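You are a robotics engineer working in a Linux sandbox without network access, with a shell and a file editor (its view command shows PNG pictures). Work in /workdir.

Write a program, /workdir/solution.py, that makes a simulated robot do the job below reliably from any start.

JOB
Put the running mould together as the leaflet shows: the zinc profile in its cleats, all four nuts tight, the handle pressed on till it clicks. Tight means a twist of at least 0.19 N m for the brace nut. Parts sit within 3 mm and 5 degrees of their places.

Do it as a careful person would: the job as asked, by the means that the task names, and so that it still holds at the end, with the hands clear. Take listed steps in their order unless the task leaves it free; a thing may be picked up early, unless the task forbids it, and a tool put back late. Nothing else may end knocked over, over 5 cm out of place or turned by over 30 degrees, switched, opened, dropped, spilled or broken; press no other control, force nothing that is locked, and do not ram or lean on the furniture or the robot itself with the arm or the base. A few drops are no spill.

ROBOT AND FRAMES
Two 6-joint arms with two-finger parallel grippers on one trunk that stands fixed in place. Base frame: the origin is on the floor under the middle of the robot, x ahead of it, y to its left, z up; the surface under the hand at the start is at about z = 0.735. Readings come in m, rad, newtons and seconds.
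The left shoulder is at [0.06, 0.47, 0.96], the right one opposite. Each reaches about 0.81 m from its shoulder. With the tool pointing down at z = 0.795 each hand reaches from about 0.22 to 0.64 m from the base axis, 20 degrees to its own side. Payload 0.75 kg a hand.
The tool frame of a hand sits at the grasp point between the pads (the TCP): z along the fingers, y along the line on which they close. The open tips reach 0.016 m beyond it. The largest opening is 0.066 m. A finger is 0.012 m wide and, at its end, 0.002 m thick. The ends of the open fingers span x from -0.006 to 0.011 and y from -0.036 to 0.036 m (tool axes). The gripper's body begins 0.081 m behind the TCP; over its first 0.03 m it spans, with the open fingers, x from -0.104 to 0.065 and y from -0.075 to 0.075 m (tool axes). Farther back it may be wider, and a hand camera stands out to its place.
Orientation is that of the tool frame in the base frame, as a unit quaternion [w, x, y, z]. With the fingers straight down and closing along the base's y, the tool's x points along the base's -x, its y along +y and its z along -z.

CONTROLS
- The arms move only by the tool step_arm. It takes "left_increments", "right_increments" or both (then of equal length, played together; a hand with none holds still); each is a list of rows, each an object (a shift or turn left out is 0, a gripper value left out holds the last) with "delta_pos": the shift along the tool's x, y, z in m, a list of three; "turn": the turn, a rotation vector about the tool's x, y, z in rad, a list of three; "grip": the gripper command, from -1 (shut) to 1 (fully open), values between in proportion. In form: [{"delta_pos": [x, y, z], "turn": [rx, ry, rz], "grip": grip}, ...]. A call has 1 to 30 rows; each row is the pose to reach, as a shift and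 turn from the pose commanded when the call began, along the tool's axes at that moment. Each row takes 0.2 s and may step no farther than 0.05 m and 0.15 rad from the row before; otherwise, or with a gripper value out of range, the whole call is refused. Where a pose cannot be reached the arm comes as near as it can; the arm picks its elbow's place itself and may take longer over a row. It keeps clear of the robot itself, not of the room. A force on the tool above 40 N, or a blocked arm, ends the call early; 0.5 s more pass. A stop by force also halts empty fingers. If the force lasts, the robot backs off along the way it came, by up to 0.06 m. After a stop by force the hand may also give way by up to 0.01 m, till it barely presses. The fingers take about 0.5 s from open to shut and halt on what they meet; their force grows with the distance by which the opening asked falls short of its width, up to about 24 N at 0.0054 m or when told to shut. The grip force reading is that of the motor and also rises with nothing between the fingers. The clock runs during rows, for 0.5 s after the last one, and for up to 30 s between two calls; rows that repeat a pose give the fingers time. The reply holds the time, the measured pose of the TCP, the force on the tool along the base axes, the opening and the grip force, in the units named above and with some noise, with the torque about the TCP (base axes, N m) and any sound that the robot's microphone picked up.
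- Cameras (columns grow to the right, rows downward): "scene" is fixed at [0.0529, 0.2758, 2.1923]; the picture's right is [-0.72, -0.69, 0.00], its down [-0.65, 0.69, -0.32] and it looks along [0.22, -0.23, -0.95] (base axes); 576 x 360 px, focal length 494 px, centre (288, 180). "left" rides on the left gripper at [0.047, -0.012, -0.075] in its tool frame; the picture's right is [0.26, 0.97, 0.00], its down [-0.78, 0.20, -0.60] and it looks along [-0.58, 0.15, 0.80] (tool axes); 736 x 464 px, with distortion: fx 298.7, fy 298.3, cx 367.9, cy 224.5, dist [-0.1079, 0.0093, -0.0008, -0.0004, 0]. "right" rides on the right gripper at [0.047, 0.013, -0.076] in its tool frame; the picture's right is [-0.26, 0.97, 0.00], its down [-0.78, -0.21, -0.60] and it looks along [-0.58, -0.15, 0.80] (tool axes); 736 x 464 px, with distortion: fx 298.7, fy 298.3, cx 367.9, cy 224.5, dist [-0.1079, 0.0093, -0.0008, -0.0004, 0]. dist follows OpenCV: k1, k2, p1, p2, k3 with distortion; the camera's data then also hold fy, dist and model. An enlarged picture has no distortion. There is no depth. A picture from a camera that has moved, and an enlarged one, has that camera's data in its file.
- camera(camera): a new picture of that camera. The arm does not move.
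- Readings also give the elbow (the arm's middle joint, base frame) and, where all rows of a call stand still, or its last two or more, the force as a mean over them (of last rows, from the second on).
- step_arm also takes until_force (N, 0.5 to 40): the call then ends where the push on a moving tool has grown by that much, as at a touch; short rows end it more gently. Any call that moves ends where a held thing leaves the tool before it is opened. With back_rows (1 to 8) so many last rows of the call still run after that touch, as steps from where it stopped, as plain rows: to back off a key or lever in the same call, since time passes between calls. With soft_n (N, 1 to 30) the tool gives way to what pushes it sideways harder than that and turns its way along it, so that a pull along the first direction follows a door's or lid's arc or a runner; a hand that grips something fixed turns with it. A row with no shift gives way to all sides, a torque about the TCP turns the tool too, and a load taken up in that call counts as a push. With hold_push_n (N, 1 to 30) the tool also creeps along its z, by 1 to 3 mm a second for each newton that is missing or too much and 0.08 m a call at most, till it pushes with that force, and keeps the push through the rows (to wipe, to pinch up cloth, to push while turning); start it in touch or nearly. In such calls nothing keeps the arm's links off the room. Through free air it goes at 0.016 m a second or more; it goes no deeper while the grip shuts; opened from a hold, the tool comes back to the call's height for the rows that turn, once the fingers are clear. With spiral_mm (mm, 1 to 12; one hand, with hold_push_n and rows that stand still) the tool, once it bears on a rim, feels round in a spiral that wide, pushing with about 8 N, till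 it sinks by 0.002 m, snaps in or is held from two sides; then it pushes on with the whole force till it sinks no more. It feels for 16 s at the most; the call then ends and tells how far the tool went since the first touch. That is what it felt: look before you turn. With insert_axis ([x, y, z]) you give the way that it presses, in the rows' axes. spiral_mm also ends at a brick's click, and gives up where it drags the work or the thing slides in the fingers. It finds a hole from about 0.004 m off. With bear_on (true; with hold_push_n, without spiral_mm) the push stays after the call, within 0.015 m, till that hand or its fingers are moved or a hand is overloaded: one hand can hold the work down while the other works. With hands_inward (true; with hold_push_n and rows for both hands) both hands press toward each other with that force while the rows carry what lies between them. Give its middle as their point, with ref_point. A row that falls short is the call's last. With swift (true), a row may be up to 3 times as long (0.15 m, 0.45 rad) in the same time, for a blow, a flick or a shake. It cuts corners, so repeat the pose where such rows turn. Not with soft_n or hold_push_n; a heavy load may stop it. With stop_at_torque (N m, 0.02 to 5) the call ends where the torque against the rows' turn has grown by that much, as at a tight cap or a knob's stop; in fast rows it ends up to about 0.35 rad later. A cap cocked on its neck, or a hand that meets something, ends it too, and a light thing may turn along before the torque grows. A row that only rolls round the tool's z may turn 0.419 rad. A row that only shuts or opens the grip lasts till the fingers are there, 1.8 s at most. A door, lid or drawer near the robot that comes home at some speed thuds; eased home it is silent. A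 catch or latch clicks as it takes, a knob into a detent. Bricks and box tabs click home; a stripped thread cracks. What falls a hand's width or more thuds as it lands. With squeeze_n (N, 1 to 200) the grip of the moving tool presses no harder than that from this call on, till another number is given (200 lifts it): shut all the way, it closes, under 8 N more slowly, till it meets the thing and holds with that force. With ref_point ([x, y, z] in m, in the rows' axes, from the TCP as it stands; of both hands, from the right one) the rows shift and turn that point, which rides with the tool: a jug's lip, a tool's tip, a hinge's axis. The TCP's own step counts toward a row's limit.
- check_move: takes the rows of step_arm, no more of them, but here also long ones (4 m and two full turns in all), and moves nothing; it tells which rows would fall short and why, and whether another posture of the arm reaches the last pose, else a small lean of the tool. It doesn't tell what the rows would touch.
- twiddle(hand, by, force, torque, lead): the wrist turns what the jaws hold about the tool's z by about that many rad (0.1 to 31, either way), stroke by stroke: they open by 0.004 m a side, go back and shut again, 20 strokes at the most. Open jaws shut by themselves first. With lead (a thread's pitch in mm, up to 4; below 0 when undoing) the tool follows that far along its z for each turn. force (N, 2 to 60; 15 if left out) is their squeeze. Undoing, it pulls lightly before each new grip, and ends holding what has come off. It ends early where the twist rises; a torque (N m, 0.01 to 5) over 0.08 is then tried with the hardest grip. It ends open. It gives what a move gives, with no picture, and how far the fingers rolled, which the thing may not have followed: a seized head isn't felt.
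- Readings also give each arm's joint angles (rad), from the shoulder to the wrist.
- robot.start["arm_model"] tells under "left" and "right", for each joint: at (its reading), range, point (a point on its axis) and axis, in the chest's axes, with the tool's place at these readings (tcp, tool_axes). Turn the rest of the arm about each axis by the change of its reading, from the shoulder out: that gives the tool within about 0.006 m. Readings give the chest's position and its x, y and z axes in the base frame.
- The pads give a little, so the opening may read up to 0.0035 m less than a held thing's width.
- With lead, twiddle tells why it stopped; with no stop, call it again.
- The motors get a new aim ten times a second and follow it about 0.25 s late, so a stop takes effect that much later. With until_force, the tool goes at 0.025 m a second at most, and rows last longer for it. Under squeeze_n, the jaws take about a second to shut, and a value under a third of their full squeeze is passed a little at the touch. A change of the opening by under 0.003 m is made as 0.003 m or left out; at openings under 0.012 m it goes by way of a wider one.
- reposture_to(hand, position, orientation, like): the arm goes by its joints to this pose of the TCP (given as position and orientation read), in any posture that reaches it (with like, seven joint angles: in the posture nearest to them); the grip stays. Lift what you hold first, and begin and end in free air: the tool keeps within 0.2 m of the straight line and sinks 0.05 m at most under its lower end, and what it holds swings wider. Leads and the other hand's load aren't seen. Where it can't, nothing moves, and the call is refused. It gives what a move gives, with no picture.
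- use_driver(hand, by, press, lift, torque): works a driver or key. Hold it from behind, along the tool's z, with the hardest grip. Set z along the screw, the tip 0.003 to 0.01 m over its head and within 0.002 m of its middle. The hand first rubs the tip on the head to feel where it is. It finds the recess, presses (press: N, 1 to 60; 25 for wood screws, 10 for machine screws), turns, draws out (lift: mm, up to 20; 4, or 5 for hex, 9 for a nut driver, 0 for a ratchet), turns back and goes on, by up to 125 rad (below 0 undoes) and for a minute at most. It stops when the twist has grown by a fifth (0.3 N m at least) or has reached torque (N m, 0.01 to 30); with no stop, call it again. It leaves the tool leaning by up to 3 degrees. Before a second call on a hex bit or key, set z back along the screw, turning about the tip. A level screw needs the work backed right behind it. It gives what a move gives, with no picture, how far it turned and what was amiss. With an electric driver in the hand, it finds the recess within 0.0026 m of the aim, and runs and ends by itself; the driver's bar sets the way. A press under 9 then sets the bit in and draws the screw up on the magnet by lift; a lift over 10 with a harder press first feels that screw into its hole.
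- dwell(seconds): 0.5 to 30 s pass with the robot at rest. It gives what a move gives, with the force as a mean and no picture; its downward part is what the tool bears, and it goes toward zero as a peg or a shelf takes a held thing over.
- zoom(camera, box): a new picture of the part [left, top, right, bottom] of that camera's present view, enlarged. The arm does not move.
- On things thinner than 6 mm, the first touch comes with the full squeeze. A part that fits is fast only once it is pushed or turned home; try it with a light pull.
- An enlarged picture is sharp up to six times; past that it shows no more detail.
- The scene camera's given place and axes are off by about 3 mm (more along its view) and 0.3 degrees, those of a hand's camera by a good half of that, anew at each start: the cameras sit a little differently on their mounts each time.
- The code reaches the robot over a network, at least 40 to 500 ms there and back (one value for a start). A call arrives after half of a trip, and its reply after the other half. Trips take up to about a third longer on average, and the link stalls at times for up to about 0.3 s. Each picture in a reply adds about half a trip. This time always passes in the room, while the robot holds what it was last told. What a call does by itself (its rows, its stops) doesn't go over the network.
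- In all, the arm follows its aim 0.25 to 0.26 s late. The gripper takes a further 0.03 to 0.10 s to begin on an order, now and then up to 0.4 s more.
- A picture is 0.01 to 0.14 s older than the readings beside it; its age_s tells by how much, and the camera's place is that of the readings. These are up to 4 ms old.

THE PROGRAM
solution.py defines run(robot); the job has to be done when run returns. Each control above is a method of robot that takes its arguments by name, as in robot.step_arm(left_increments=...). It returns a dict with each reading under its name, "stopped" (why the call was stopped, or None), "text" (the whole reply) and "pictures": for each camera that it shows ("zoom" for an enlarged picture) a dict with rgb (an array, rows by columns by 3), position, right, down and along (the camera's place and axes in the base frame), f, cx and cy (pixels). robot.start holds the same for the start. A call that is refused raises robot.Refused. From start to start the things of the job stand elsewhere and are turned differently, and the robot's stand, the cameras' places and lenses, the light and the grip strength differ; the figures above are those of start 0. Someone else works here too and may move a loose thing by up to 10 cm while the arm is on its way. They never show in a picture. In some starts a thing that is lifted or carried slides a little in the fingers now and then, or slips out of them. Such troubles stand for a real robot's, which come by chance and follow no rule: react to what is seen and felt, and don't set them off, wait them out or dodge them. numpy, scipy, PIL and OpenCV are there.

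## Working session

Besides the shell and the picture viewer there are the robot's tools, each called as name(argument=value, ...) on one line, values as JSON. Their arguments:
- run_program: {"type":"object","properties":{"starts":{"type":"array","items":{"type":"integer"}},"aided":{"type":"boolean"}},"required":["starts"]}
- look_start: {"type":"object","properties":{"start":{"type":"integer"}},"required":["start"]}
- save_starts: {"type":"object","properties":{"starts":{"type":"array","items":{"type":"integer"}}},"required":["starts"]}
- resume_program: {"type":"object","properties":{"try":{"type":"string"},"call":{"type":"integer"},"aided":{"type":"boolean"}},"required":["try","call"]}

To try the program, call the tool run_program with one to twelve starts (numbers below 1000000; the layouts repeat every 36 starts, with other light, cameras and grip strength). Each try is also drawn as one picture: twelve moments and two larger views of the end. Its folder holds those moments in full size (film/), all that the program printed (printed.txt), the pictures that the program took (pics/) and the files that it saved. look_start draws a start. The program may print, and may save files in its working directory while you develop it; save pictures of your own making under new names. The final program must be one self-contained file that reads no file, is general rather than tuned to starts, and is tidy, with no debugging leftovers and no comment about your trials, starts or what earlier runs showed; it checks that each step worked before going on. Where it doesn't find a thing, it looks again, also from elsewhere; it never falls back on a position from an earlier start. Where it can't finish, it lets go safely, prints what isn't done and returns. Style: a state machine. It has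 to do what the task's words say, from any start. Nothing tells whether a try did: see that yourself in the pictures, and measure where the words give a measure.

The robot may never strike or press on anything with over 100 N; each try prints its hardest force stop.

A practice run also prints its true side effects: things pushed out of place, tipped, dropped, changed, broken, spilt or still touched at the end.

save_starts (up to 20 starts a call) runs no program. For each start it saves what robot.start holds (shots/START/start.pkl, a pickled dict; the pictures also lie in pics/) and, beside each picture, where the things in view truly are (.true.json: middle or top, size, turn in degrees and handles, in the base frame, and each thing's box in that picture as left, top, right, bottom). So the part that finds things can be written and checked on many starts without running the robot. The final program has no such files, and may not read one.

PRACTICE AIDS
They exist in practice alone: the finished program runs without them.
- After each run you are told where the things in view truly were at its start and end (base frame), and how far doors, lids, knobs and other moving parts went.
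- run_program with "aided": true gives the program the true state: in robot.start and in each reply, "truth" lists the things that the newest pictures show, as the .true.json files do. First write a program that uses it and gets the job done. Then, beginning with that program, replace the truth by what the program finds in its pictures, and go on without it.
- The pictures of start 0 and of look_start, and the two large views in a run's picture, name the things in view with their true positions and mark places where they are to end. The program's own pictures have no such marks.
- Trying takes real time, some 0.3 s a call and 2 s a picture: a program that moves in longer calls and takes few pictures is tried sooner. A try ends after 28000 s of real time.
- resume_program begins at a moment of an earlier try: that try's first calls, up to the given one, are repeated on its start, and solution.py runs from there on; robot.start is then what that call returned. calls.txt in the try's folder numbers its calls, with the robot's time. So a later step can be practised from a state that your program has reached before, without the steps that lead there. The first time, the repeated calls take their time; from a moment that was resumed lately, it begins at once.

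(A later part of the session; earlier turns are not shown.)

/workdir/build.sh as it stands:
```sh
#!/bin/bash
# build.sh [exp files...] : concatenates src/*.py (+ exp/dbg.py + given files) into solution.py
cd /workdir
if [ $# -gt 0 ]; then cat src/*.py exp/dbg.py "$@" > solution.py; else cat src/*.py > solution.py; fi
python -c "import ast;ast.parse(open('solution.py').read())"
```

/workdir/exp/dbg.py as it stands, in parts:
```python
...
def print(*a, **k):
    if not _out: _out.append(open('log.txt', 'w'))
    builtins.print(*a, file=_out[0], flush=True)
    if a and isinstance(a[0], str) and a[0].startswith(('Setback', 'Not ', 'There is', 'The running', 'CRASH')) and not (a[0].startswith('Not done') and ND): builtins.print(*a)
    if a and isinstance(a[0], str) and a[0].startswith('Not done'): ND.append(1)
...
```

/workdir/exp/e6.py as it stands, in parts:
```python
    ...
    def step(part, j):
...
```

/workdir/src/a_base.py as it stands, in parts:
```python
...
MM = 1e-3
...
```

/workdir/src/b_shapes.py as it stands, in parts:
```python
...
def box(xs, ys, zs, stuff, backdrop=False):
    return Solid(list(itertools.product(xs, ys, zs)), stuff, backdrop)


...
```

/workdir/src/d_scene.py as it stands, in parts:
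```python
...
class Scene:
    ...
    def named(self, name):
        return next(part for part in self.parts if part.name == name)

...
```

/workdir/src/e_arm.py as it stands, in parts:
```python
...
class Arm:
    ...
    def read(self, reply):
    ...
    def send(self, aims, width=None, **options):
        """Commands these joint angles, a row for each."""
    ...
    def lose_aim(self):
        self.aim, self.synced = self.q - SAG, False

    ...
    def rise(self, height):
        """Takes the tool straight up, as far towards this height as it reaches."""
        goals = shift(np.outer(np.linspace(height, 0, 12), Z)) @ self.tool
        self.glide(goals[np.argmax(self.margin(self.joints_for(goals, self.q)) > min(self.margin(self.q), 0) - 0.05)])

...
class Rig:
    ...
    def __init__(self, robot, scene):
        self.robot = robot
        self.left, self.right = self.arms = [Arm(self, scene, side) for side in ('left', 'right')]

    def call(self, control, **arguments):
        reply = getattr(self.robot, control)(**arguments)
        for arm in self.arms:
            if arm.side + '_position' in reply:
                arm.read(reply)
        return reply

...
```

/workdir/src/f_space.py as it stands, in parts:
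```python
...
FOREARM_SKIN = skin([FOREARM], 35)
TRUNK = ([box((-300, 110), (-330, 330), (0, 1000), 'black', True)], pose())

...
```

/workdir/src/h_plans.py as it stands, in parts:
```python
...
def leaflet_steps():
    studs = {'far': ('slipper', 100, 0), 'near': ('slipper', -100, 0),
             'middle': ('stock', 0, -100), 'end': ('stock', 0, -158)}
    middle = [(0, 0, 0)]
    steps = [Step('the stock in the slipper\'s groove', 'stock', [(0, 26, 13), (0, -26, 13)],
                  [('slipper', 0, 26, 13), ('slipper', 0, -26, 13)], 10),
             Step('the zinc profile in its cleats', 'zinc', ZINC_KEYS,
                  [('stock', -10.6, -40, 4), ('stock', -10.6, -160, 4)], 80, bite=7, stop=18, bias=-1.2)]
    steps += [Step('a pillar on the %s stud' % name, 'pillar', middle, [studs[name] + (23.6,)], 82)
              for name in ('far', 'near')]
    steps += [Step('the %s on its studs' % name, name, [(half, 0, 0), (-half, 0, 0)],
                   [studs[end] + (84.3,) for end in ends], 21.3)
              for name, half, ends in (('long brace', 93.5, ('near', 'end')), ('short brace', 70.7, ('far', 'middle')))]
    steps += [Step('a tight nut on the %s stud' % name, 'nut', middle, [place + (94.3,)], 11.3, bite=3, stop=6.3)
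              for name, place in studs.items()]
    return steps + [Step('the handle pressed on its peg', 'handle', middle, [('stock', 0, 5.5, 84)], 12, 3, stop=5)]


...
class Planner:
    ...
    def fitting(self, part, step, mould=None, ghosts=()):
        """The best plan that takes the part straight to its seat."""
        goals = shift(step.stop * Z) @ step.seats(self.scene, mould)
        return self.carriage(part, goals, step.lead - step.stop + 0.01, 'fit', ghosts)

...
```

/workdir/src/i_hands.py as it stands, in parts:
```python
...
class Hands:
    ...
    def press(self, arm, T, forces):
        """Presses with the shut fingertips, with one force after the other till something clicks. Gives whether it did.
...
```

```bash
cd /workdir && cat src/i_hands.py
```

```text
# ---------------------------------------------------------------- picking and placing

SLIP = sigmas((1, 0.1, 1), (0.15, 1.5, 0.15))  # what a part may do between the pads
TIPS = np.array([2.75, 0, 16]) * MM


class Hands:
    """Picks parts up and puts them down, watching them all the way."""

    def __init__(self, rig, scene, space, eyes):
        self.rig, self.scene, self.space, self.eyes = rig, scene, space, eyes
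        self.board, self.slipper, self.stock = (scene.named(name) for name in ('board', 'slipper', 'stock'))

    def hover(self, arm, T, rise, width=None):
        q = arm.joints_for(T)
        if arm.margin(q) < -0.1:
            raise Failed('out of the %s hand\'s reach' % arm.side)
        self.space.travel(arm, self.space.raised(arm, q, rise), width)

    def above(self, arm, T, height):
        """Takes the tool to a height above pose T, or as high as it reaches."""
        goals = shift(np.outer(np.linspace(height, 0, 10), Z)) @ T
        arm.glide(goals[np.argmax(arm.margin(arm.joints_for(goals, arm.q)) > -0.05)])

    def check_lying(self, arm, part):
        """Looks at a part that lies below the hand. It is lost if neither picture shows it there."""
        part.loosen(FLAT)
        for point in (None, part.centre):
            if self.eyes.sees(self.eyes.look(arm, point, part.radius + 0.015), part, FLAT):
                return
        part.lose()
        raise Failed('the %s is not where it was' % part.name)

    def check_held(self, arm, look, shaken=1.0):
        """Whether the look shows the held part, wherever it has slipped to."""
        return self.eyes.sees(look, arm.load, max(shaken, 1) * SLIP, PADS[0])

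    def close_on(self, plan, root):
        """Shuts the fingers on a part in the planned grasp. The root is the part itself, or what it stands on."""
        arm, part, grasp = plan.arm, plan.part, plan.grasp
        self.hover(arm, part.world @ grasp, 0.06, min(span(part) + 2 * LEEWAY + 4 * MM, OPEN))
        expected = part.world
        self.check_lying(arm, root)
        self.above(arm, part.world @ grasp, 0.027)
        self.check_lying(arm, root)
        strayed = offset(expected, part.world)
        if norm(strayed[:3]) > 6 * MM or norm(strayed[3:]) > 10 * DEG:
            raise Failed('the %s has moved' % part.name)
        arm.glide(shift(3 * MM * Z) @ part.world @ grasp)
        arm.settle(part.world @ grasp, PADS[0], 0.8 * MM, 5)
        arm.grip(0)
        if not max(span(part) - 4.5 * MM, 0.5 * MM) < arm.width < span(part) + 2 * MM:
            root.loosen(4 * FLAT)
            raise Failed('the fingers did not get hold of the %s' % part.name)

    def pick(self, plan):
        arm, part = plan.arm, plan.part
        self.close_on(plan, part)
        self.take(arm, part)
        arm.rise(0.045)
        part.loosen(2 * SLIP, PADS[0])
        self.check_held(arm, self.eyes.look(arm))

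    @staticmethod
    def take(arm, part):
        """Ties the part to the hand, whose pads have centred and squared it."""
        local, normal = inv(arm.tool) @ part.world, Z if part.round else X if part.kind in ('stock', 'zinc') else Y
        across = local[:3, :3] @ normal
        squared = unit(across * (X + Z if part.round else Y))
        local = shift(PADS[0]) @ pose(rotation(np.cross(across, squared))) @ shift(-PADS[0]) @ local
        nearest = carry(inv(local), PADS[0]) * (Z if part.round else 1 - normal)
        part.attach(arm.hand, shift(-carry(local, nearest)[1] * Y) @ local, sigmas((0.5, 0.6, 0.5), 0.4))
        part.loosen(SLIP, PADS[0])
        arm.load_width = arm.width

    @staticmethod
    def let_go(arm, rise=0.06):
        arm.grip(min(arm.width + 13 * MM, OPEN))
        arm.rise(rise)

    def set_down(self, plan):
        arm, part = plan.arm, plan.part

        def tool_for(height):
            return shift(height * Z) @ self.eyes.rested(part, plan.goal) @ inv(part.local)

        self.hover(arm, tool_for(0), 0.06)
        part.loosen(2 * SLIP, PADS[0])
        self.check_held(arm, self.eyes.look(arm))
        self.above(arm, tool_for(0), 0.02)
        arm.glide(tool_for(6 * MM))
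        part.loosen(SLIP, PADS[0])
        self.check_held(arm, self.eyes.look(arm))
        arm.settle(tool_for(3 * MM), PADS[0], 1.5 * MM, 3)
        arm.glide(tool_for(-1.5 * MM))
        part.move_to(self.board, self.eyes.settled(part, part.world), sigmas((2.5, 2.5, 0.2), (0.2, 0.2, 1.5)))
        part.ferried += 1
        self.let_go(arm, 0.045)
        self.check_lying(arm, part)

    def slide(self, plan):
        """Slides the mould along the board by its stock."""
        arm, slipper = plan.arm, self.slipper
        goal = plan.goal[:3, 3]
        self.close_on(plan, slipper)
        hold, attitude_ = inv(arm.tool) @ slipper.world, arm.tool[:3, :3]
        for _ in range(20):
            rest = (goal - self.stock.place) * (1, 1, 0)
            if norm(rest) < 4 * MM:
                return self.let_go(arm)
            leg = rest * min(1, 0.03 / norm(rest))
            arm.glide(pose(attitude_, (self.stock.world @ plan.grasp)[:3, 3] + leg), until_force=20)
            slipper.move_to(self.board, self.eyes.settled(slipper, arm.tool @ hold), 2.5 * FLAT)
            if not self.eyes.sees(self.eyes.look(arm), slipper, FLAT) or not arm.synced:
                break
            hold = inv(arm.tool) @ slipper.world
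        raise Failed('the mould does not slide to its place')

    def press(self, arm, T, forces):
        """Presses with the shut fingertips, with one force after the other till something clicks. Gives whether it did.

        T is the pose of the tool, as a function, at which they just touch.
        """
        self.above(arm, T(), 0.012)
        self.eyes.look(arm)
        arm.glide(shift(4 * MM * Z) @ T())
        arm.settle(shift(2.5 * MM * Z) @ T(), TIPS, 0.8 * MM, 5)
        clicked = False
        for force in forces:
            clicked = clicked or 'click' in arm.send([arm.aim] * 15, hold_push_n=force)['text']
        arm.lose_aim()
        arm.rise(0.07)
        return clicked


class Fitting:
    """Brings a held part onto its seat in small steps, while the other hand's camera watches from the side."""

    def __init__(self, hands, plan, step):
        self.hands, self.eyes, self.step = hands, hands.eyes, step
        self.arm, self.part, self.index, self.spotter = plan.arm, plan.part, plan.index, None
        self.base = hands.scene.named(step.bases[0])

    @property
    def home(self):
        return self.step.seats(self.hands.scene)[self.index]

    @property
    def mouth(self):
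        return carry(self.home, self.step.keys.mean(0)) + self.step.lead * Z

    @property
    def point(self):
        return carry(self.part.local, self.step.keys.mean(0))

    def misses(self):
        """Where the part's keys are, from where they are to end."""
        return carry(self.part.world, self.step.keys) - carry(self.home, self.step.keys)

    def height(self):
        return self.misses()[:, 2].max()

    def tool_for(self, height, aside=(0, 0)):
        return self.home @ shift((*aside, height)) @ inv(self.part.local)

    def shake_mould(self, shaken):
        self.hands.slipper.loosen(shaken * 0.5 * FLAT)
        if self.hands.stock.step:
            self.hands.stock.loosen(min(shaken, 1) * sigmas(0.15, 0.2))

    def watch(self, shaken=1.0):
        """Looks anew at the part and its seat, both of which may have given way."""
        self.part.loosen(shaken * SLIP, PADS[0])
        self.shake_mould(shaken)
        if self.spotter:
            self.eyes.look(self.spotter, self.mouth, norm(self.step.keys - self.step.keys.mean(0)).max() + 0.03)
        look = self.eyes.look(self.arm)
        self.hands.check_held(self.arm, look)
        return look

    def approach(self):
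        """Brings the part over its seat, and makes sure that the mould is where it is thought to be."""
        self.hands.hover(self.arm, self.tool_for(self.step.lead), 0.03)
        self.shake_mould(2)
        self.part.loosen(2 * SLIP, PADS[0])
        working = [self.arm.joints_for(self.tool_for(height), self.arm.q) for height in (0, self.step.lead)]
        self.spotter = self.eyes.watch_from_side(self.arm, self.mouth, np.nan_to_num(working))
        slipper = self.hands.slipper
        if self.eyes.sees(self.watch(), slipper, FLAT) is False and not (
                self.spotter and self.eyes.sees(self.eyes.look(self.spotter), slipper, FLAT)):
            slipper.lose()
            raise Failed('the slipper is not where it was')

    def line_up(self):
        lead, bias = self.step.lead, np.array([self.step.bias, 0])
        self.arm.glide(self.tool_for(lead + 8 * MM, bias))
        self.watch(0.3)
        for _ in range(3):
            self.arm.settle(self.tool_for(lead + 3.5 * MM, bias), self.point, 0.5 * MM, 6)
            self.watch(0.1)
            if norm(self.misses()[:, :2] - self.home[:2, :2] @ bias).max() < 0.8 * MM:
                break

    def enter(self):
        """Steps down until the keys are in. Where they rest on a rim, it feels around."""
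        lead, bias, stuck = self.step.lead, np.array([self.step.bias, 0]), 0
        for _ in range(16):
            before = self.height()
            aside = bias if before > lead - 1.2 * MM else -0.5 * bias
            aside = aside + 0.45 * MM * np.sqrt(max(stuck - 1, 0)) * np.array([np.cos(2.4 * stuck), np.sin(2.4 * stuck)])
            goal = self.tool_for(self.misses()[:, 2].mean() - 2.2 * MM, aside)
            self.arm.edge(goal, self.point, before > lead + 3 * MM)
            self.watch(0.5)
            if self.height() < lead - self.step.bite:
                return True
            stuck += before - self.height() < 0.6 * MM and before < lead + 1.5 * MM
            if stuck > 7 or np.ptp(self.misses()[:, 2]) > 5 * MM:
                break
        return False

    def lower(self):
        for _ in range(8):
            if self.height() < self.step.stop + 1.8 * MM:
                return True
            self.arm.glide(self.tool_for(max(self.height() - 0.025, self.step.stop - 1.5 * MM)))
            self.watch()
        return False

    def insert(self):
        for _ in range(4):
            self.line_up()
            if self.enter():
                self.lower()
                return
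        raise Failed('the %s does not go in' % self.part.name)

    def release(self):
        self.part.move_to(self.base, self.part.world, sigmas(0.5, 0.5))
        self.hands.let_go(self.arm)

    def rest(self):
        """Looks for the part on its seat. Gives how high above it the part is, or None if it is not there."""
        part, step = self.part, self.step
        radius = part.radius + 0.02
        middle = carry(self.home, part.middle)
        self.shake_mould(2)
        part.known = False
        looks = [self.eyes.look(arm, middle, radius)[0] for arm in (self.spotter, self.arm) if arm]
        best = (SEEN, None)
        for height in np.unique([0, step.stop, step.lead - step.bite]):
            part.move_to(self.base, shift(height * Z) @ self.home, sigmas((0.7, 0.7, 3), 1))
            shares = [self.hands.scene.fit(picture, part) for picture in looks]
            best = max(best, (np.mean([s for s in shares if s is not None] or [0]), part.world), key=lambda entry: entry[0])
            if best[0] > 0.8:
                break
        if best[1] is not None:
            part.move_to(self.base, best[1], sigmas(0.3, 0.3))
        if best[1] is None or norm(self.misses()[:, :2]).max() > 3 * MM:
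            part.lose()
            return None
        return self.height()


class Tightening:
    """Runs a nut down its stud with strokes of the last joint, and feels when it is tight."""

    STROKE = 2.6
    GRIP = np.array([0, 0, 9]) * MM
    FIRM, TIGHT, ENOUGH = 0.09, 0.27, 0.2  # N m beyond the twist of a free nut

    def __init__(self, fitting, arm):
        self.fitting, self.hands, self.eyes = fitting, fitting.hands, fitting.eyes
        self.nut, self.arm, self.spotter = fitting.part, arm, None
        self.twists, self.firm_for = [], 0

    def grip_pose(self):
        """The pose of the upright tool on the nut, rolled as it is now."""
        T = self.arm.tool
        T = nudged(T, np.r_[0, 0, 0, np.cross(T[:3, 2], -Z)])
        return shift(carry(self.nut.world, HOLDS['nut'][1][0] * np.array(MM)) - carry(T, self.GRIP)) @ T

    def roll(self, angle, **options):
        """Turns the last joint to an angle, counted the way that tightens."""
        arm = self.arm
        angles = np.linspace(arm.aim[5], arm.sign * angle, int(abs(arm.sign * angle - arm.aim[5]) / 0.4) + 2)[1:]
        for part in np.array_split(angles, len(angles) // 8 + 1):
            aims = [np.r_[arm.aim[:5], q] for q in [*part, part[-1], part[-1]]]
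            if arm.send(aims, **options)['stopped']:
                break

    def start(self, T):
        arm = self.arm
        q = np.r_[arm.joints_for(T)[:5], -arm.sign * self.STROKE]
        self.hands.space.travel(arm, self.hands.space.raised(arm, q, 0.035), 0.04)
        rolled = [np.r_[q[:5], angle] for angle in np.linspace(-2.6, 2.6, 7)]
        self.spotter = self.eyes.watch_from_side(arm, self.nut.centre, rolled)

    def observe(self):
        self.nut.loosen(sigmas((0.2, 0.2, 1), 0.3))
        self.hands.slipper.loosen(2 * FLAT, carry(inv(self.hands.board.world), self.nut.place))
        looks = [self.eyes.look(self.arm)]
        if self.spotter:
            looks.append(self.eyes.look(self.spotter, self.nut.centre, 0.04))
        if not any(self.eyes.sees(look, self.hands.slipper, FLAT) or look[1][self.nut] for look in looks):
            raise Failed('the nut is not to be seen')

    def stroke(self):
        """One stroke. Gives True once the nut is tight."""
        arm = self.arm
        self.observe()
        if arm.tool[2, 3] - self.grip_pose()[2, 3] > 6 * MM:
            self.hands.above(arm, self.grip_pose(), 0.015)
            arm.glide(shift(3 * MM * Z) @ self.grip_pose())
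        arm.settle(self.grip_pose(), self.GRIP, 0.6 * MM, 6)
        arm.grip(0)
        if abs(arm.width - span(self.nut)) > 4 * MM:
            raise Failed('the fingers did not get hold of the nut')
        if self.fitting.height() > 1.8 * MM and not self.twists:
            self.roll(self.STROKE, stop_at_torque=0.17)
        elif self.snug():
            return True
        arm.grip(0.04)
        if not arm.synced:
            self.twists.append(0.04)
            arm.rise(0.03)
            arm.sync()
        self.roll(-self.STROKE)
        return False

    def snug(self):
        """Turns on in small steps to the end of the stroke. Gives True once the nut is tight."""
        arm = self.arm
        while arm.sign * arm.aim[5] < self.STROKE:
            free = np.median([0.04] * 3 + [twist for twist in self.twists if twist < 0.11])
            recent = np.array(([free] * 3 + self.twists)[-3:]) - free
            if np.median(recent) > (self.TIGHT if self.firm_for < 0.8 else self.ENOUGH):
                return True
            if self.firm_for > 1.6:
                raise Failed('the nut does not get tight')
            step = 0.06 if recent[-1] > self.FIRM else 0.2
            self.firm_for += step * (recent[-1] > self.FIRM)
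            self.roll(arm.sign * arm.aim[5] + step)
            self.twists.append(arm.moment[2])
        return False
```

```bash
cd /workdir && cat src/j_job.py exp/dbg.py exp/job.py dry.py
```

```text
# ---------------------------------------------------------------- the job

def kit_scene():
    scene = Scene()
    for name, kind, shape, count in (
            ('board', 'board', board_shape(), 1), ('leaflet', 'leaflet', leaflet_shape(), 1),
            ('slipper', 'slipper', slipper_shape(), 1), ('stock', 'stock', stock_shape(), 1),
            ('zinc', 'zinc', zinc_shape(), 1), ('long brace', 'brace', brace_shape(93.5), 1),
            ('short brace', 'brace', brace_shape(70.7), 1), ('pillar', 'pillar', pillar_shape(), 2),
            ('nut', 'nut', nut_shape(), 4), ('handle', 'handle', handle_shape(), 1)):
        for _ in range(count):
            scene.add(name, kind, shape)
    return scene


class Job:
    """The state machine. Each state is a method that gives the next one; a failure leads to 'recover'."""

    SETBACKS = 14
    STROKES = 22

    def __init__(self, robot):
        self.scene = kit_scene()
        self.rig = Rig(robot, self.scene)
        self.space = Space(self.rig, self.scene)
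        self.eyes = Eyes(self.rig, self.scene, self.space)
        self.planner = Planner(self.rig, self.scene, self.space, self.eyes)
        self.hands = Hands(self.rig, self.scene, self.space, self.eyes)
        self.steps, self.done = leaflet_steps(), []
        self.plan = self.fitting = None
        self.setbacks, self.failures, self.searches = 0, 0, 0

    def run(self, state=None):
        state = state or self.survey
        while state:
            try:
                state = state()
            except (Failed, self.rig.robot.Refused) as trouble:
                print('Setback in %s: %s' % (state.__name__, trouble))
                self.setbacks += 1
                self.failures += 1
                if self.setbacks < self.SETBACKS:
                    state = self.recover
                else:
                    state = self.give_up if self.setbacks < self.SETBACKS + 3 else self.report

    # ------------------------------------------------------------ finding the parts

    def survey(self):
        eyes, leaflet = self.eyes, self.scene.named('leaflet')
        eyes.locate_board()
        pictures = eyes.survey()
        eyes.slide_to_fit(leaflet, pictures, eyes.board.world @ shift((0.26, 0, -9 * MM)), 0.12, 15 * DEG)
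        for part in self.planner.loose():
            if not any((self.scene.fit(picture, part) or 0) >= SEEN for picture in pictures):
                part.lose()
        unseen = eyes.search(pictures)
        for _ in range(6):
            if eyes.missing() and len(unseen):
                crowded = np.argmax([np.sum(norm(unseen - point) < 0.04) for point in unseen[::10]])
                point = unseen[::10][crowded]
                unseen = unseen[norm(unseen - point) > 0.08]
                eyes.search(eyes.look_around(point, 0.25, ((10, 40), (35, -30))))
        return self.choose

    def search(self):
        """Looks for what is missing: first around where it was last, then everywhere, from new sides each time."""
        eyes = self.eyes
        self.searches += 1
        for part in eyes.missing():
            if not part.known and part.local[2, 3] > 0:
                point = np.r_[part.centre[:2], BOARD_TOP]
                eyes.search(eyes.look_around(point, 0.33, ((15, 25), (35, -35), (35, 70))))
        if eyes.missing():
            eyes.search(eyes.survey(40 * (-1) ** self.searches * self.searches ** 0.5))
        return self.choose

    # ------------------------------------------------------------ moving the parts

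    def choose(self):
        if not self.steps:
            return self.inspect
        missing, step = self.eyes.missing(), self.steps[0]
        needed = not self.planner.slipper.known or all(part.name != step.part for part in self.planner.loose())
        if missing and self.searches < (3 if needed else 1):
            return self.search
        if needed:
            print('Not found: the %s' % missing[0].name)
            return self.give_up
        if self.failures >= 3:
            self.planner.barred.append((step, self.planner.slipper.place))
            self.failures = 0
        held = next((arm.load for arm in self.rig.arms if arm.load), None)
        self.plan = self.planner.onward(held, self.steps) if held else self.planner.next_move(self.steps)
        if not self.plan:
            print('There is no way to get on with %s' % step.name)
            return self.give_up
        if held:
            return self.fit if self.plan.purpose == 'fit' else self.set_down
        return self.slide if self.plan.purpose == 'slide' else self.pick

    def pick(self):
        plan = self.plan
        self.space.park(but=plan.arm)
        self.hands.pick(plan)
        self.plan = (self.planner.fitting(plan.part, self.steps[0]) if plan.purpose == 'fit' else
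                     self.planner.carriage(plan.part, plan.goal[None], 0.025, 'ferry'))
        if not self.plan:
            raise Failed('the %s sits badly in the fingers' % plan.part.name)
        return self.fit if plan.purpose == 'fit' else self.set_down

    def set_down(self):
        self.space.park()
        if self.plan.purpose == 'back':
            fitting = Fitting(self.hands, self.plan, ZINC_BACK)
            fitting.approach()
            fitting.insert()
            fitting.release()
            fitting.rest()
        else:
            self.hands.set_down(self.plan)
        return self.choose

    def slide(self):
        self.space.park(but=self.plan.arm)
        self.hands.slide(self.plan)
        return self.choose

    def fit(self):
        self.space.park()
        fitting = Fitting(self.hands, self.plan, self.steps[0])
        fitting.approach()
        self.fitting = fitting
        fitting.insert()
        fitting.release()
        return self.check

    # ------------------------------------------------------------ making sure, and making fast

    def check(self):
        """Makes sure that the part has come to rest on its seat."""
        fitting, step = self.fitting, self.steps[0]
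        height = fitting.rest()
        if height is None:
            self.fitting = None
            raise Failed('the %s is not on its seat' % step.part)
        fitting.part.step = step
        if step.part == 'nut':
            return self.tighten
        return self.press if step.part == 'handle' or height > 2 * MM else self.tick

    def tighten(self):
        nut = self.fitting.part
        arm, T = self.planner.upright(nut.centre + 0.0115 * Z, 0.04, [])
        self.space.park(but=arm)
        tightening = Tightening(self.fitting, arm)
        tightening.start(T)
        if not any(tightening.stroke() for _ in range(self.STROKES)):
            raise Failed('the nut does not run down')
        self.hands.let_go(arm, 0.03)
        tightening.observe()
        if self.fitting.height() > 2 * MM:
            raise Failed('the nut is stuck above the brace')
        return self.tick

    def press(self):
        fitting, part = self.fitting, self.fitting.part
        point = np.array(PRESS_POINTS[part.kind]) * MM
        arm, T = self.planner.upright(carry(part.world, point) + TIPS[2] * Z, 0, self.space.obstacles([part]))

        def touching():
            return pose(T[:3, :3], carry(part.world, point) - T[:3, :3] @ TIPS)

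        self.space.park(but=arm)
        self.hands.hover(arm, touching(), 0.035, 0)
        fitting.arm, fitting.spotter = arm, self.eyes.watch_from_side(arm, fitting.mouth, [arm.joints_for(T)])
        self.eyes.look(arm)
        clicked = self.hands.press(arm, touching, (15, 22, 30) if part.kind == 'handle' else (8,))
        arm.grip(OPEN)
        height = fitting.rest()
        if height is None or height > 2 * MM or (part.kind == 'handle' and not clicked and height > 1 * MM):
            raise Failed('the %s is not pressed home' % part.name)
        return self.tick

    def tick(self):
        print('Done: %s' % self.steps[0].name)
        self.done.append(self.fitting)
        self.steps, self.fitting = self.steps[1:], None
        self.failures = self.searches = 0
        return self.choose

    def inspect(self):
        """A last look at the whole mould from several sides."""
        slipper = self.planner.slipper
        slipper.loosen(2 * FLAT)
        for fitting in self.done:
            fitting.part.loosen(sigmas(0.7, 0.5))
        point = carry(slipper.world, np.array([0, -60, 60]) * MM)
        looks = [self.eyes.look(arm) for arm in self.eyes.views(point, 0.25, ((50, 15), (35, -40), (35, 60)))]
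        for fitting in self.done:
            seen = any((shares[fitting.part] or 0) >= SEEN for _, shares in looks)
            if not seen or norm(fitting.misses()).max() > 3 * MM:
                print('Not confirmed in the last look: %s' % fitting.step.name)
        self.space.park()
        return self.report

    # ------------------------------------------------------------ when something has gone wrong

    def free_hands(self):
        """Lets go of all that is not being carried, and lifts the hands that are down among the parts."""
        for arm in self.rig.arms:
            if not arm.load and arm.width < OPEN - 13 * MM:
                arm.grip(arm.width + 13 * MM)
            if arm.tool[2, 3] < BOARD_TOP + 0.16:
                arm.rise(0.05)

    def recover(self):
        fitting = self.fitting
        if fitting and fitting.part.held and fitting.height() < fitting.step.lead - fitting.step.bite:
            fitting.release()
        self.free_hands()
        if fitting and not fitting.part.held:
            return self.check
        self.fitting = None
        return self.choose

    def give_up(self):
        """Sets down what is still in the hands, and takes them out of the way."""
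        self.free_hands()
        for arm in self.rig.arms:
            if arm.load:
                self.plan = self.planner.put_away(arm.load, self.steps)
                if self.plan:
                    self.set_down()
        self.space.park()
        return self.report

    def report(self):
        for step in self.steps:
            print('Not done: %s' % step.name)
        if not self.steps:
            print('The running mould is together.')


def run(robot):
    Job(robot).run()

# ======================= development hooks
import pickle, time, os, sys, copy, builtins, traceback
np.set_printoptions(precision=1, suppress=True, linewidth=190)
_out = []
def print(*a, **k):
    if not _out: _out.append(open('log.txt', 'w'))
    builtins.print(*a, file=_out[0], flush=True)
    if a and isinstance(a[0], str) and a[0].startswith(('Setback', 'Not ', 'There is', 'The running', 'CRASH')) and not (a[0].startswith('Not done') and ND): builtins.print(*a)
    if a and isinstance(a[0], str) and a[0].startswith('Not done'): ND.append(1)
ND = []
class Tap:
    def __init__(s, robot):
        s.robot, s.start, s.Refused, s.n, s.truth, s.places = robot, robot.start, robot.Refused, 0, [], []
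        s.note(robot.start, True)
    def note(s, o, first=False):
        s.t = o.get('time', getattr(s, 't', 0))
        if 'left_position' in o: s.tools = np.array([o['left_position'], o['right_position']])
        if o.get('truth') and o.get('pictures'):
            s.truth = o['truth']
            for t in s.truth:
                c = np.array(t['centre'])
                if not any(n == t['name'] and norm(c - p) < .008 for n, p in s.places):
                    s.places.append((t['name'], c))
                    if not first and norm(s.tools - c).min() > .12: print('   [%d] NEWPLACE' % s.n, t['name'], c * 1000, t['yaw'], t['tilt'])
    def __getattr__(s, name):
        def f(**kw):
            try: o = getattr(s.robot, name)(**kw)
            except s.Refused as e:
                print('   [%d] REFUSED %s: %s' % (s.n, name, e)); raise
            s.n += 1; s.note(o)
            if o.get('stopped'): print('   [%d] STOPPED %s: %s' % (s.n, name, o['stopped']))
            extra = [l for l in o.get('text', '').split('\n') if 'sound' in l or 'heard' in l]
            if extra: print('   [%d] SOUND' % s.n, extra)
            return o
        return f
def overlay(pic, scene, name, only=None):
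    im = (255 * (pic.rgb[:, :, ::-1] / 255.) ** .75).astype(np.uint8).copy()
    for part in scene.parts:
        if part.known and (only is None or part in only):
            o = Outline(pic, part.body, scene.bodies(pic, part), 500)
            if len(o):
                f, c = o.match(part.world, 3)
                for (u, v), ok in zip(o.place(part.world)[0], (np.abs(f) < 1.3) & (c > .5)):
                    im[int(round(v)), int(round(u))] = (0, 255, 0) if ok else (255, 0, 255)
    im = im[::-1, ::-1].copy()
    if name: cv2.imwrite(name, im, [cv2.IMWRITE_JPEG_QUALITY, 90])
    return im
_absorb = Scene.absorb
DRAW = True
def absorb(self, picture, *a, **k):
    r = _absorb(self, picture, *a, **k); n = picture.arm.rig.robot.n
    print('      pic %d %s f%d' % (n, picture.arm.side[0], picture.focal[0]), ' '.join('%s:%.2f' % (p.name.replace(' ', '')[:4], s) for p, s in r.items() if s is not None))
    if DRAW: overlay(picture, self, 'o%04d.jpg' % n)
    return r
Scene.absorb = absorb
def make(robot):
    scene = kit_scene(); rig = Rig(robot, scene); space = Space(rig, scene)
    return scene, rig, space, Eyes(rig, scene, space)
def checkpoint(job, state):
    rig = job.rig; robot = rig.robot; rig.robot = None
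    class P(pickle.Pickler):
        def persistent_id(s, o):
            if isinstance(o, type) and globals().get(o.__name__) is o and o.__module__ == Scene.__module__: return o.__name__
    for arm in rig.arms: arm.view.blurred = {}
    P(open('cp%d_%s.pkl' % (robot.n, state), 'wb')).dump(job); rig.robot = robot
def restore(robot, path):
    class U(pickle.Unpickler):
        def persistent_load(s, name): return globals()[name]
    job = U(open(path, 'rb')).load(); job.rig.robot = robot
    fresh = {s.name: s for s in leaflet_steps()}
    for s in job.steps: s.__dict__.update(fresh[s.name].__dict__)
    return job

def wrap_state(name):
    f = getattr(Job, name)
    def g(self):
        robot = self.rig.robot
        print('== %s call %d t %.0f cpu %.0f' % (name, robot.n, robot.t, time.process_time()))
        if name in ('choose', 'fit', 'tighten', 'press', 'search', 'set_down', 'recover', 'inspect'): checkpoint(self, name)
        try: r = f(self)
        except Failed:
            print('   at', robot.n, ' < '.join('%s:%d' % (x.name, x.lineno) for x in traceback.extract_tb(sys.exc_info()[2])[:0:-1])); raise
        p = self.plan
        if name in ('choose', 'pick') and p and r.__name__ in ('pick', 'slide', 'fit', 'set_down'):
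            print('   PLAN %s %s by %s cost %.1f from' % (p.purpose, p.part.name, p.arm.side, p.cost), p.part.place / MM, 'tilt %.0f' % (angle_between(p.part.world[:3, 2], Z) / DEG), 'to', p.goal[:3, 3] / MM,
                  'slants %.0f %.0f' % tuple(angle_between((T @ p.grasp)[:3, 2], -Z) / DEG for T in (p.part.world, p.goal)), 'w %.1f' % (p.arm.width / MM))
        if name in ('survey', 'search'):
            for part in self.scene.parts: print('   ', part.name, part.known and part.centre / MM, 'tilt %.0f' % (angle_between(part.world[:3, 2], Z) / DEG))
        return r
    g.__name__ = name; setattr(Job, name, g)
for name in 'survey search choose pick set_down slide fit check tighten press tick inspect recover give_up'.split(): wrap_state(name)
def wrap(cls, name, after):
    f = getattr(cls, name)
    def g(self, *a, **k):
        r = f(self, *a, **k); after(self, r, sys._getframe(1).f_code.co_name); return r
    setattr(cls, name, g)
wrap(Fitting, 'watch', lambda s, r, by: print('   %-8s' % by, s.arm.rig.robot.n, s.misses().ravel() / MM, 'turn', offset(s.home, s.part.world)[3:] / DEG, 'q3 %.2f' % s.arm.q[2], 'f', s.arm.force))
wrap(Fitting, 'rest', lambda s, r, by: print('   rest', r is not None, s.misses().ravel() / MM, 'turn', offset(s.home, s.part.world)[3:] / DEG))
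wrap(Tightening, 'observe', lambda s, r, by: print('   nut', s.arm.rig.robot.n, s.fitting.misses().ravel() / MM, 'slipper', s.hands.slipper.place / MM, '%.1f' % (heading(s.hands.slipper.world) / DEG)))
wrap(Tightening, 'snug', lambda s, r, by: print('   snug', r, 'firm %.2f' % s.firm_for, 'w %.1f' % (s.arm.width / MM), ' '.join('%.0f' % (100 * t) for t in s.twists[-32:])))
wrap(Hands, 'press', lambda s, r, by: print('   pressed, click', r))
RESUME = None
def run(robot):
    robot = Tap(robot)
    try:
        if RESUME:
            path = '/workdir/runs/%s.pkl' % RESUME; n, state = os.path.basename(path)[2:-4].split('_', 1)
            job = restore(robot, path); robot.n = int(n); job.run(getattr(job, state))
        else: Job(robot).run()
    except Exception:
        print('CRASH', traceback.format_exc()[-700:])
    print('END call %d t %.0f cpu %.0f' % (robot.n, robot.t, time.process_time()))
# dry run of the planner on the true layouts: dry.py [starts]
exec(open('/workdir/rp.py').read())
Eyes.lay=lambda self,p,T,s: p.move_to(self.board,T,s)
def layout(n, seed=0):
    rng=np.random.default_rng(n+100*seed); T={}
    for c in ['scene','left','right']:
        for t in json.load(open(f'/workdir/shots/{n}/pics/000_{c}.true.json'))['things']: T[(t['name'],tuple(t['centre']))]=t
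    T=list(T.values())
    scene,rig,space,eyes=make(Fake(pickle.load(open(f'/workdir/shots/{n}/start.pkl','rb'))))
    b=next(t for t in T if 'board' in t['name'])['centre']
    eyes.board.attach(None,shift((b[0],b[1],.744)),sigmas(.1,.01)); eyes.board.known=True
    for name,(x,y,z,yaw) in KIT.items():
        eyes.lay(scene.named(name),eyes.board.world@shift(np.array([x,y,z])*MM)@spin(Z,yaw*DEG),sigmas(.1,.1))
    eyes.lay(scene.named('leaflet'),shift(eyes.board.place+(.27,0,-.009)),sigmas(.1,.1))
    for t in T:
        kind={'brace nut':'nut','pillar':'pillar','red handle':'handle'}.get(t['name'])
        if kind:
            p=next(p for p in scene.parts if p.kind==kind and not p.known)
            a=rng.uniform(0,6.28)
            if 15<t['tilt']<60:
                rel=np.array(t['centre'][:2])-b[:2]; k=np.argmax(np.abs(rel)-BOARD_HALF); a=np.arctan2(*(np.eye(2)[k]*np.sign(rel[k]))[::-1])
            W=shift(t['centre'])@spin(Z,a)@spin(Y,t['tilt']*DEG)@shift(-p.middle)
            eyes.lay(p,W if 15<t['tilt']<60 else eyes.rested(p,W),sigmas(.1,.1))
    for p in scene.parts:
        if not p.known: eyes.lay(p,eyes.board.world@shift((.05,-.36 if p.kind=='nut' else -.15,0)),sigmas(.1,.1))
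    for arm in rig.arms: arm.q=HOME.copy(); arm.remainder=pose(); arm.correct(np.zeros(9))
    return scene,rig,space,eyes,b
def dry(n):
    scene,rig,space,eyes,b=layout(n); pl=Planner(rig,scene,space,eyes); steps=leaflet_steps(); out=[]; t0=time.time()
    for _ in range(40):
        if not steps: break
        plan=pl.next_move(steps)
        if plan is None: out.append('STUCK at '+steps[0].name+str([(p.name,(p.centre/MM).round(),round(p.world[2,2],1)) for p in scene.parts if p.name==steps[0].part and p.step is None])); break
        p=plan.part; tag='%s:%s%.1f'%(p.name.replace(' brace','')[:3],plan.arm.side[0],plan.cost)
        if plan.purpose=='fit':
            s=steps.pop(0); base=scene.named(s.bases[0]); p.attach(base,inv(base.world)@shift(-s.stop*Z)@plan.goal,sigmas(.1,.1)); p.step=s
            if p.kind in('nut','handle'): tag+='/%.1f'%pl.effort(s,pl.slipper.world[None])[0]
        elif plan.purpose=='slide':
            eyes.lay(pl.slipper,shift(plan.goal[:3,3]-p.place)@pl.slipper.world,sigmas(.1,.1)); tag='[SLIDE %s>%.0f]'%(tag,pl.slipper.place[1]/MM)
        else:
            eyes.lay(p,eyes.settled(p,plan.goal),sigmas(.1,.1)); p.ferried+=1; tag='[%s>%.0f,%.0f]'%(tag,*p.place[:2]/MM)
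        out.append(tag)
    print(n,b[:2],'%.0fs'%(time.time()-t0),' '.join(out),flush=True)
if __name__=='__main__':
    for n in sys.argv[1:]: dry(int(n))
```

View /workdir/start0/pics/000_scene.png

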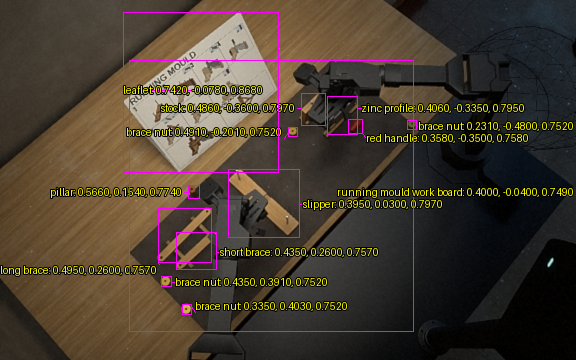

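```bash
cd /workdir && ls runs | tail -8 && ls runs/025_start0 | grep -v "^o0\|^o1" | head -80 && grep -v "^      pic" runs/025_start0/log.txt | tail -45
```

```text
018_start0
019_start0
020_start0
021_start0
022_start0
023_start0
024_start0
025_start0
calls.txt
cp100_set_down.pkl
cp1026_choose.pkl
cp1039_fit.pkl
cp1078_tighten.pkl
cp111_choose.pkl
cp1187_choose.pkl
cp1201_fit.pkl
cp1252_press.pkl
cp125_fit.pkl
cp1269_recover.pkl
cp1272_press.pkl
cp1288_recover.pkl
cp1290_press.pkl
cp1309_recover.pkl
cp1311_press.pkl
cp1328_choose.pkl
cp1328_inspect.pkl
cp159_choose.pkl
cp171_fit.pkl
cp244_choose.pkl
cp255_fit.pkl
cp299_choose.pkl
cp312_fit.pkl
cp353_choose.pkl
cp367_fit.pkl
cp402_choose.pkl
cp412_fit.pkl
cp445_choose.pkl
cp457_fit.pkl
cp489_tighten.pkl
cp627_choose.pkl
cp633_recover.pkl
cp636_choose.pkl
cp636_search.pkl
cp648_choose.pkl
cp658_fit.pkl
cp692_tighten.pkl
cp831_choose.pkl
cp845_fit.pkl
cp874_tighten.pkl
cp87_choose.pkl
film
film.png
log.txt
pics
printed.txt
solution.py
   enter    1230 [ 0.3  0.2 15.3] turn [ 0.6  0.6 -0.5] q3 1.39 f [ 2.1  5.1 -2.7]
   enter    1233 [ 0.8  0.9 16. ] turn [ 0.8  0.5 -0.2] q3 1.40 f [ 2.3 10.7 -2. ]
   enter    1236 [ 1.1  0.7 15.9] turn [ 1.1  0.2 -0.5] q3 1.40 f [ 3.3  7.9 -2.1]
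   enter    1239 [-0.2 -0.4 14.7] turn [0.5 0.2 0.2] q3 1.41 f [ 1.8  8.3 -2.2]
   enter    1242 [ 0.2 -1.1 11.2] turn [ 0.5 -0.  -0. ] q3 1.41 f [-0.4  0.   2.5]
   enter    1245 [-0.1  0.4  9.5] turn [ 0.7 -0.5  0. ] q3 1.41 f [0.2 1.  3.3]
   enter    1248 [-0.4 -0.4  5.7] turn [ 0.3 -0.2  0.1] q3 1.41 f [-2.3 -7.  -0.3]
== check call 1250 t 1922 cpu 177
   rest True [-0.1  0.1  1.9] turn [0.4 0.1 0.4]
== press call 1252 t 1922 cpu 179
   [1263] SOUND ['heard: snap']
   pressed, click False
   rest True [-0.1 -0.2  1.3] turn [-0.5 -0.  -0.1]
   at 1269 press:2211
Setback in press: the handle is not pressed home
== recover call 1269 t 1960 cpu 181
== check call 1270 t 1963 cpu 181
   rest True [-0.2 -0.2  1.5] turn [-0.4 -0.  -0.1]
== press call 1272 t 1963 cpu 183
   pressed, click False
   rest True [-0.1 -0.4  1. ] turn [-0.3 -0.1 -0.1]
   at 1288 press:2211
Setback in press: the handle is not pressed home
== recover call 1288 t 1997 cpu 185
== check call 1288 t 1997 cpu 185
   rest True [-0.1 -0.1  1.3] turn [-0.2 -0.1  0.3]
== press call 1290 t 1997 cpu 187
   pressed, click False
   rest True [-0.2 -0.4  1.3] turn [-0.5 -0.1  0.5]
   at 1309 press:2211
Setback in press: the handle is not pressed home
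== recover call 1309 t 2037 cpu 190
== check call 1309 t 2037 cpu 190
   rest True [-0.2 -0.4  1.4] turn [-0.4 -0.2  0.4]
== press call 1311 t 2037 cpu 191
   pressed, click False
   [1327] NEWPLACE stock [313.   2. 797.] -110.0 0
   [1327] NEWPLACE brace nut [306. -28. 847.] 167.0 0
   rest True [-0.1 -0.2  0.9] turn [-0.3 -0.1  0.3]
== tick call 1328 t 2075 cpu 194
Done: the handle pressed on its peg
== choose call 1328 t 2075 cpu 194
== inspect call 1328 t 2075 cpu 194
The running mould is together.
END call 1337 t 2099 cpu 196
```

```bash
cd /workdir && cp -r src src_old4 && python - <<'EOF'
import re
def sub(path, a, b, n=1):
    s=open(path).read(); assert s.count(a)>=1, (path,a); assert n==0 or s.count(a)==n,(path,a,s.count(a)); open(path,'w').write(s.replace(a,b))
sub('src/f_space.py', "box((-300, 110), (-330, 330), (0, 1000), 'black', True)", "box((-300, 40), (-330, 330), (0, 1000), 'black', True)")
sub('src/e_arm.py', """        self.robot = robot
        self.left""", """        self.robot, self.clicks = robot, 0
        self.left""")
sub('src/e_arm.py', """        for arm in self.arms:
            if arm.side + '_position' in reply:""", """        self.clicks += any(sound in reply['text'].partition('heard')[2] for sound in ('click', 'snap'))
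        for arm in self.arms:
            if arm.side + '_position' in reply:""")
sub('src/h_plans.py', "[('stock', 0, 5.5, 84)], 12, 3, stop=5)]", "[('stock', 0, 5.5, 85.2)], 10.8, 3, stop=3.5)]")
sub('src/i_hands.py', """        \"\"\"Presses with the shut fingertips, with one force after the other till something clicks. Gives whether it did.
""", """        \"\"\"Presses with the shut fingertips, with one force after the other till something clicks.
""")
sub('src/i_hands.py', """        clicked = False
        for force in forces:
            clicked = clicked or 'click' in arm.send([arm.aim] * 15, hold_push_n=force)['text']
        arm.lose_aim()
        arm.rise(0.07)
        return clicked
""", """        clicks = self.rig.clicks
        for force in forces:
            if self.rig.clicks == clicks:
                arm.send([arm.aim] * 15, hold_push_n=force)
        arm.lose_aim()
        arm.rise(0.07)
""")
sub('src/i_hands.py', """        self.base = hands.scene.named(step.bases[0])

""", """        self.base, self.clicks = hands.scene.named(step.bases[0]), hands.rig.clicks

    @property
    def clicked(self):
        return self.hands.rig.clicks > self.clicks

""")
sub('src/j_job.py', "        clicked = self.hands.press(", "        self.hands.press(")
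sub('src/j_job.py', "(part.kind == 'handle' and not clicked and height > 1 * MM)", "(part.kind == 'handle' and not fitting.clicked)")
sub('src/i_hands.py', "step = 0.06 if recent", "step = 0.08 if recent")
sub('exp/job.py', "print('   pressed, click', r)", "print('   pressed, clicks', s.rig.clicks)")
EOF
python dry.py 6 24 34 2>&1 | tail -5
```

```text
6 [0.35, 0.01] 17s [sli:l0.8>280,80] sto:r0.0 zin:r0.1 pil:l0.0 pil:l0.0 lon:l0.0 sho:l0.0 nut:l0.1/0.0 nut:l0.1/0.0 nut:r0.1/0.0 nut:r0.1/0.0 han:r2.4/0.0
24 [0.35, 0.01] 25s [sli:l0.8>280,80] sto:r0.0 zin:r0.1 pil:l0.0 pil:l0.0 lon:l0.0 sho:l0.0 nut:l0.1/0.0 nut:l0.1/0.0 nut:r0.1/0.0 nut:r0.1/0.0 han:r2.4/0.0
34 [0.35, 0.01] 15s [sli:l0.8>280,80] sto:r0.0 zin:r0.1 pil:l0.0 pil:l0.0 lon:l0.0 sho:l0.0 nut:l0.1/0.0 nut:r0.5/0.0 nut:r0.1/0.0 nut:r0.3/0.0 han:r2.4/0.0
```

```bash
cd /workdir && cat rp.py | head -40; cat runs/025_start0/printed.txt | tail -20; du -sh runs; df -h /workdir | tail -1
```

```text
import glob,pickle,sys,time,json
for f in sorted(glob.glob('/workdir/src/*.py')): exec(compile(open(f).read(),f,'exec'))
_p=print; _ab=Scene.absorb
exec(open('/workdir/exp/dbg.py').read())
print=_p; Scene.absorb=_ab
class Fake:
    def __init__(s,start): s.start=start
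def grid(ims,cols,out,sc=1):
    H=max(i.shape[0] for i in ims);W=max(i.shape[1] for i in ims)
    ims=[cv2.copyMakeBorder(i,0,H-i.shape[0],0,W-i.shape[1],0) for i in ims]
    while len(ims)%cols: ims.append(np.zeros_like(ims[0]))
    M=np.vstack([np.hstack(ims[k:k+cols]) for k in range(0,len(ims),cols)])
    if sc!=1: M=cv2.resize(M,None,fx=sc,fy=sc,interpolation=cv2.INTER_AREA)
    cv2.imwrite(out,M)
def replay(run):
    """yields (scene, rig, space, eyes, call name, picture) for every picture of a logged run; board found on the first"""
    L=pickle.load(open(f'/workdir/runs/{run}/log.pkl','rb'))
    scene,rig,space,eyes=make(Fake(L[0][2]))
    scene.things={}
    for name,kw,o in L:
        for t in o.get('truth') or []: scene.things[tuple(t['centre'])]=t
    for name,(x,y,z,yaw) in START_PLACES.items():
        part=next(p for p in scene.parts if p.name==name)
        part.attach(eyes.board,shift(np.array([x,y,z])*MM)@spin(Z,yaw*DEG),sigmas((2,2,.05),(.03,1 if name=='zinc' else .03,1.5))); part.known=True
    for name,kw,o in L[1:]:
        for arm in rig.arms:
            if arm.side+'_position' in o: arm.read(o)
        if name in('camera','zoom'):
            arm=rig.left if kw['camera']=='left' else rig.right
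            pic=Picture(o['pictures']['zoom' if name=='zoom' else arm.side],arm)
            if not eyes.board.known: eyes.find_board(pic)
            yield scene,rig,space,eyes,name,pic
RUNS=[f'012_start{k}' for k in (3,5,16,28,32,35)]
def dataset(run,DATA=[]):
    """scene with the board at (0,0,.744), pinned pictures, true small things"""
    if not DATA: DATA.append(pickle.load(open('/workdir/data.pkl','rb')))
    D,things,P=DATA[0][run]
    scene,rig,space,eyes=make(Fake(pickle.load(open('/workdir/shots/0/start.pkl','rb'))))
    B=shift((0,0,BOARD_TOP)); eyes.board.attach(None,B,sigmas(.01,.001)); eyes.board.known=True
    for p in scene.parts[1:]:
Setback in pick: the nut is not where it was
Setback in press: the handle is not pressed home
Setback in press: the handle is not pressed home
Setback in press: the handle is not pressed home
The running mould is together.
1.4G	runs
/dev/vda        252G  3.3G   78G   4% /
```

```bash
cd /workdir && ./build.sh exp/job.py
```

```text
(no output)
```

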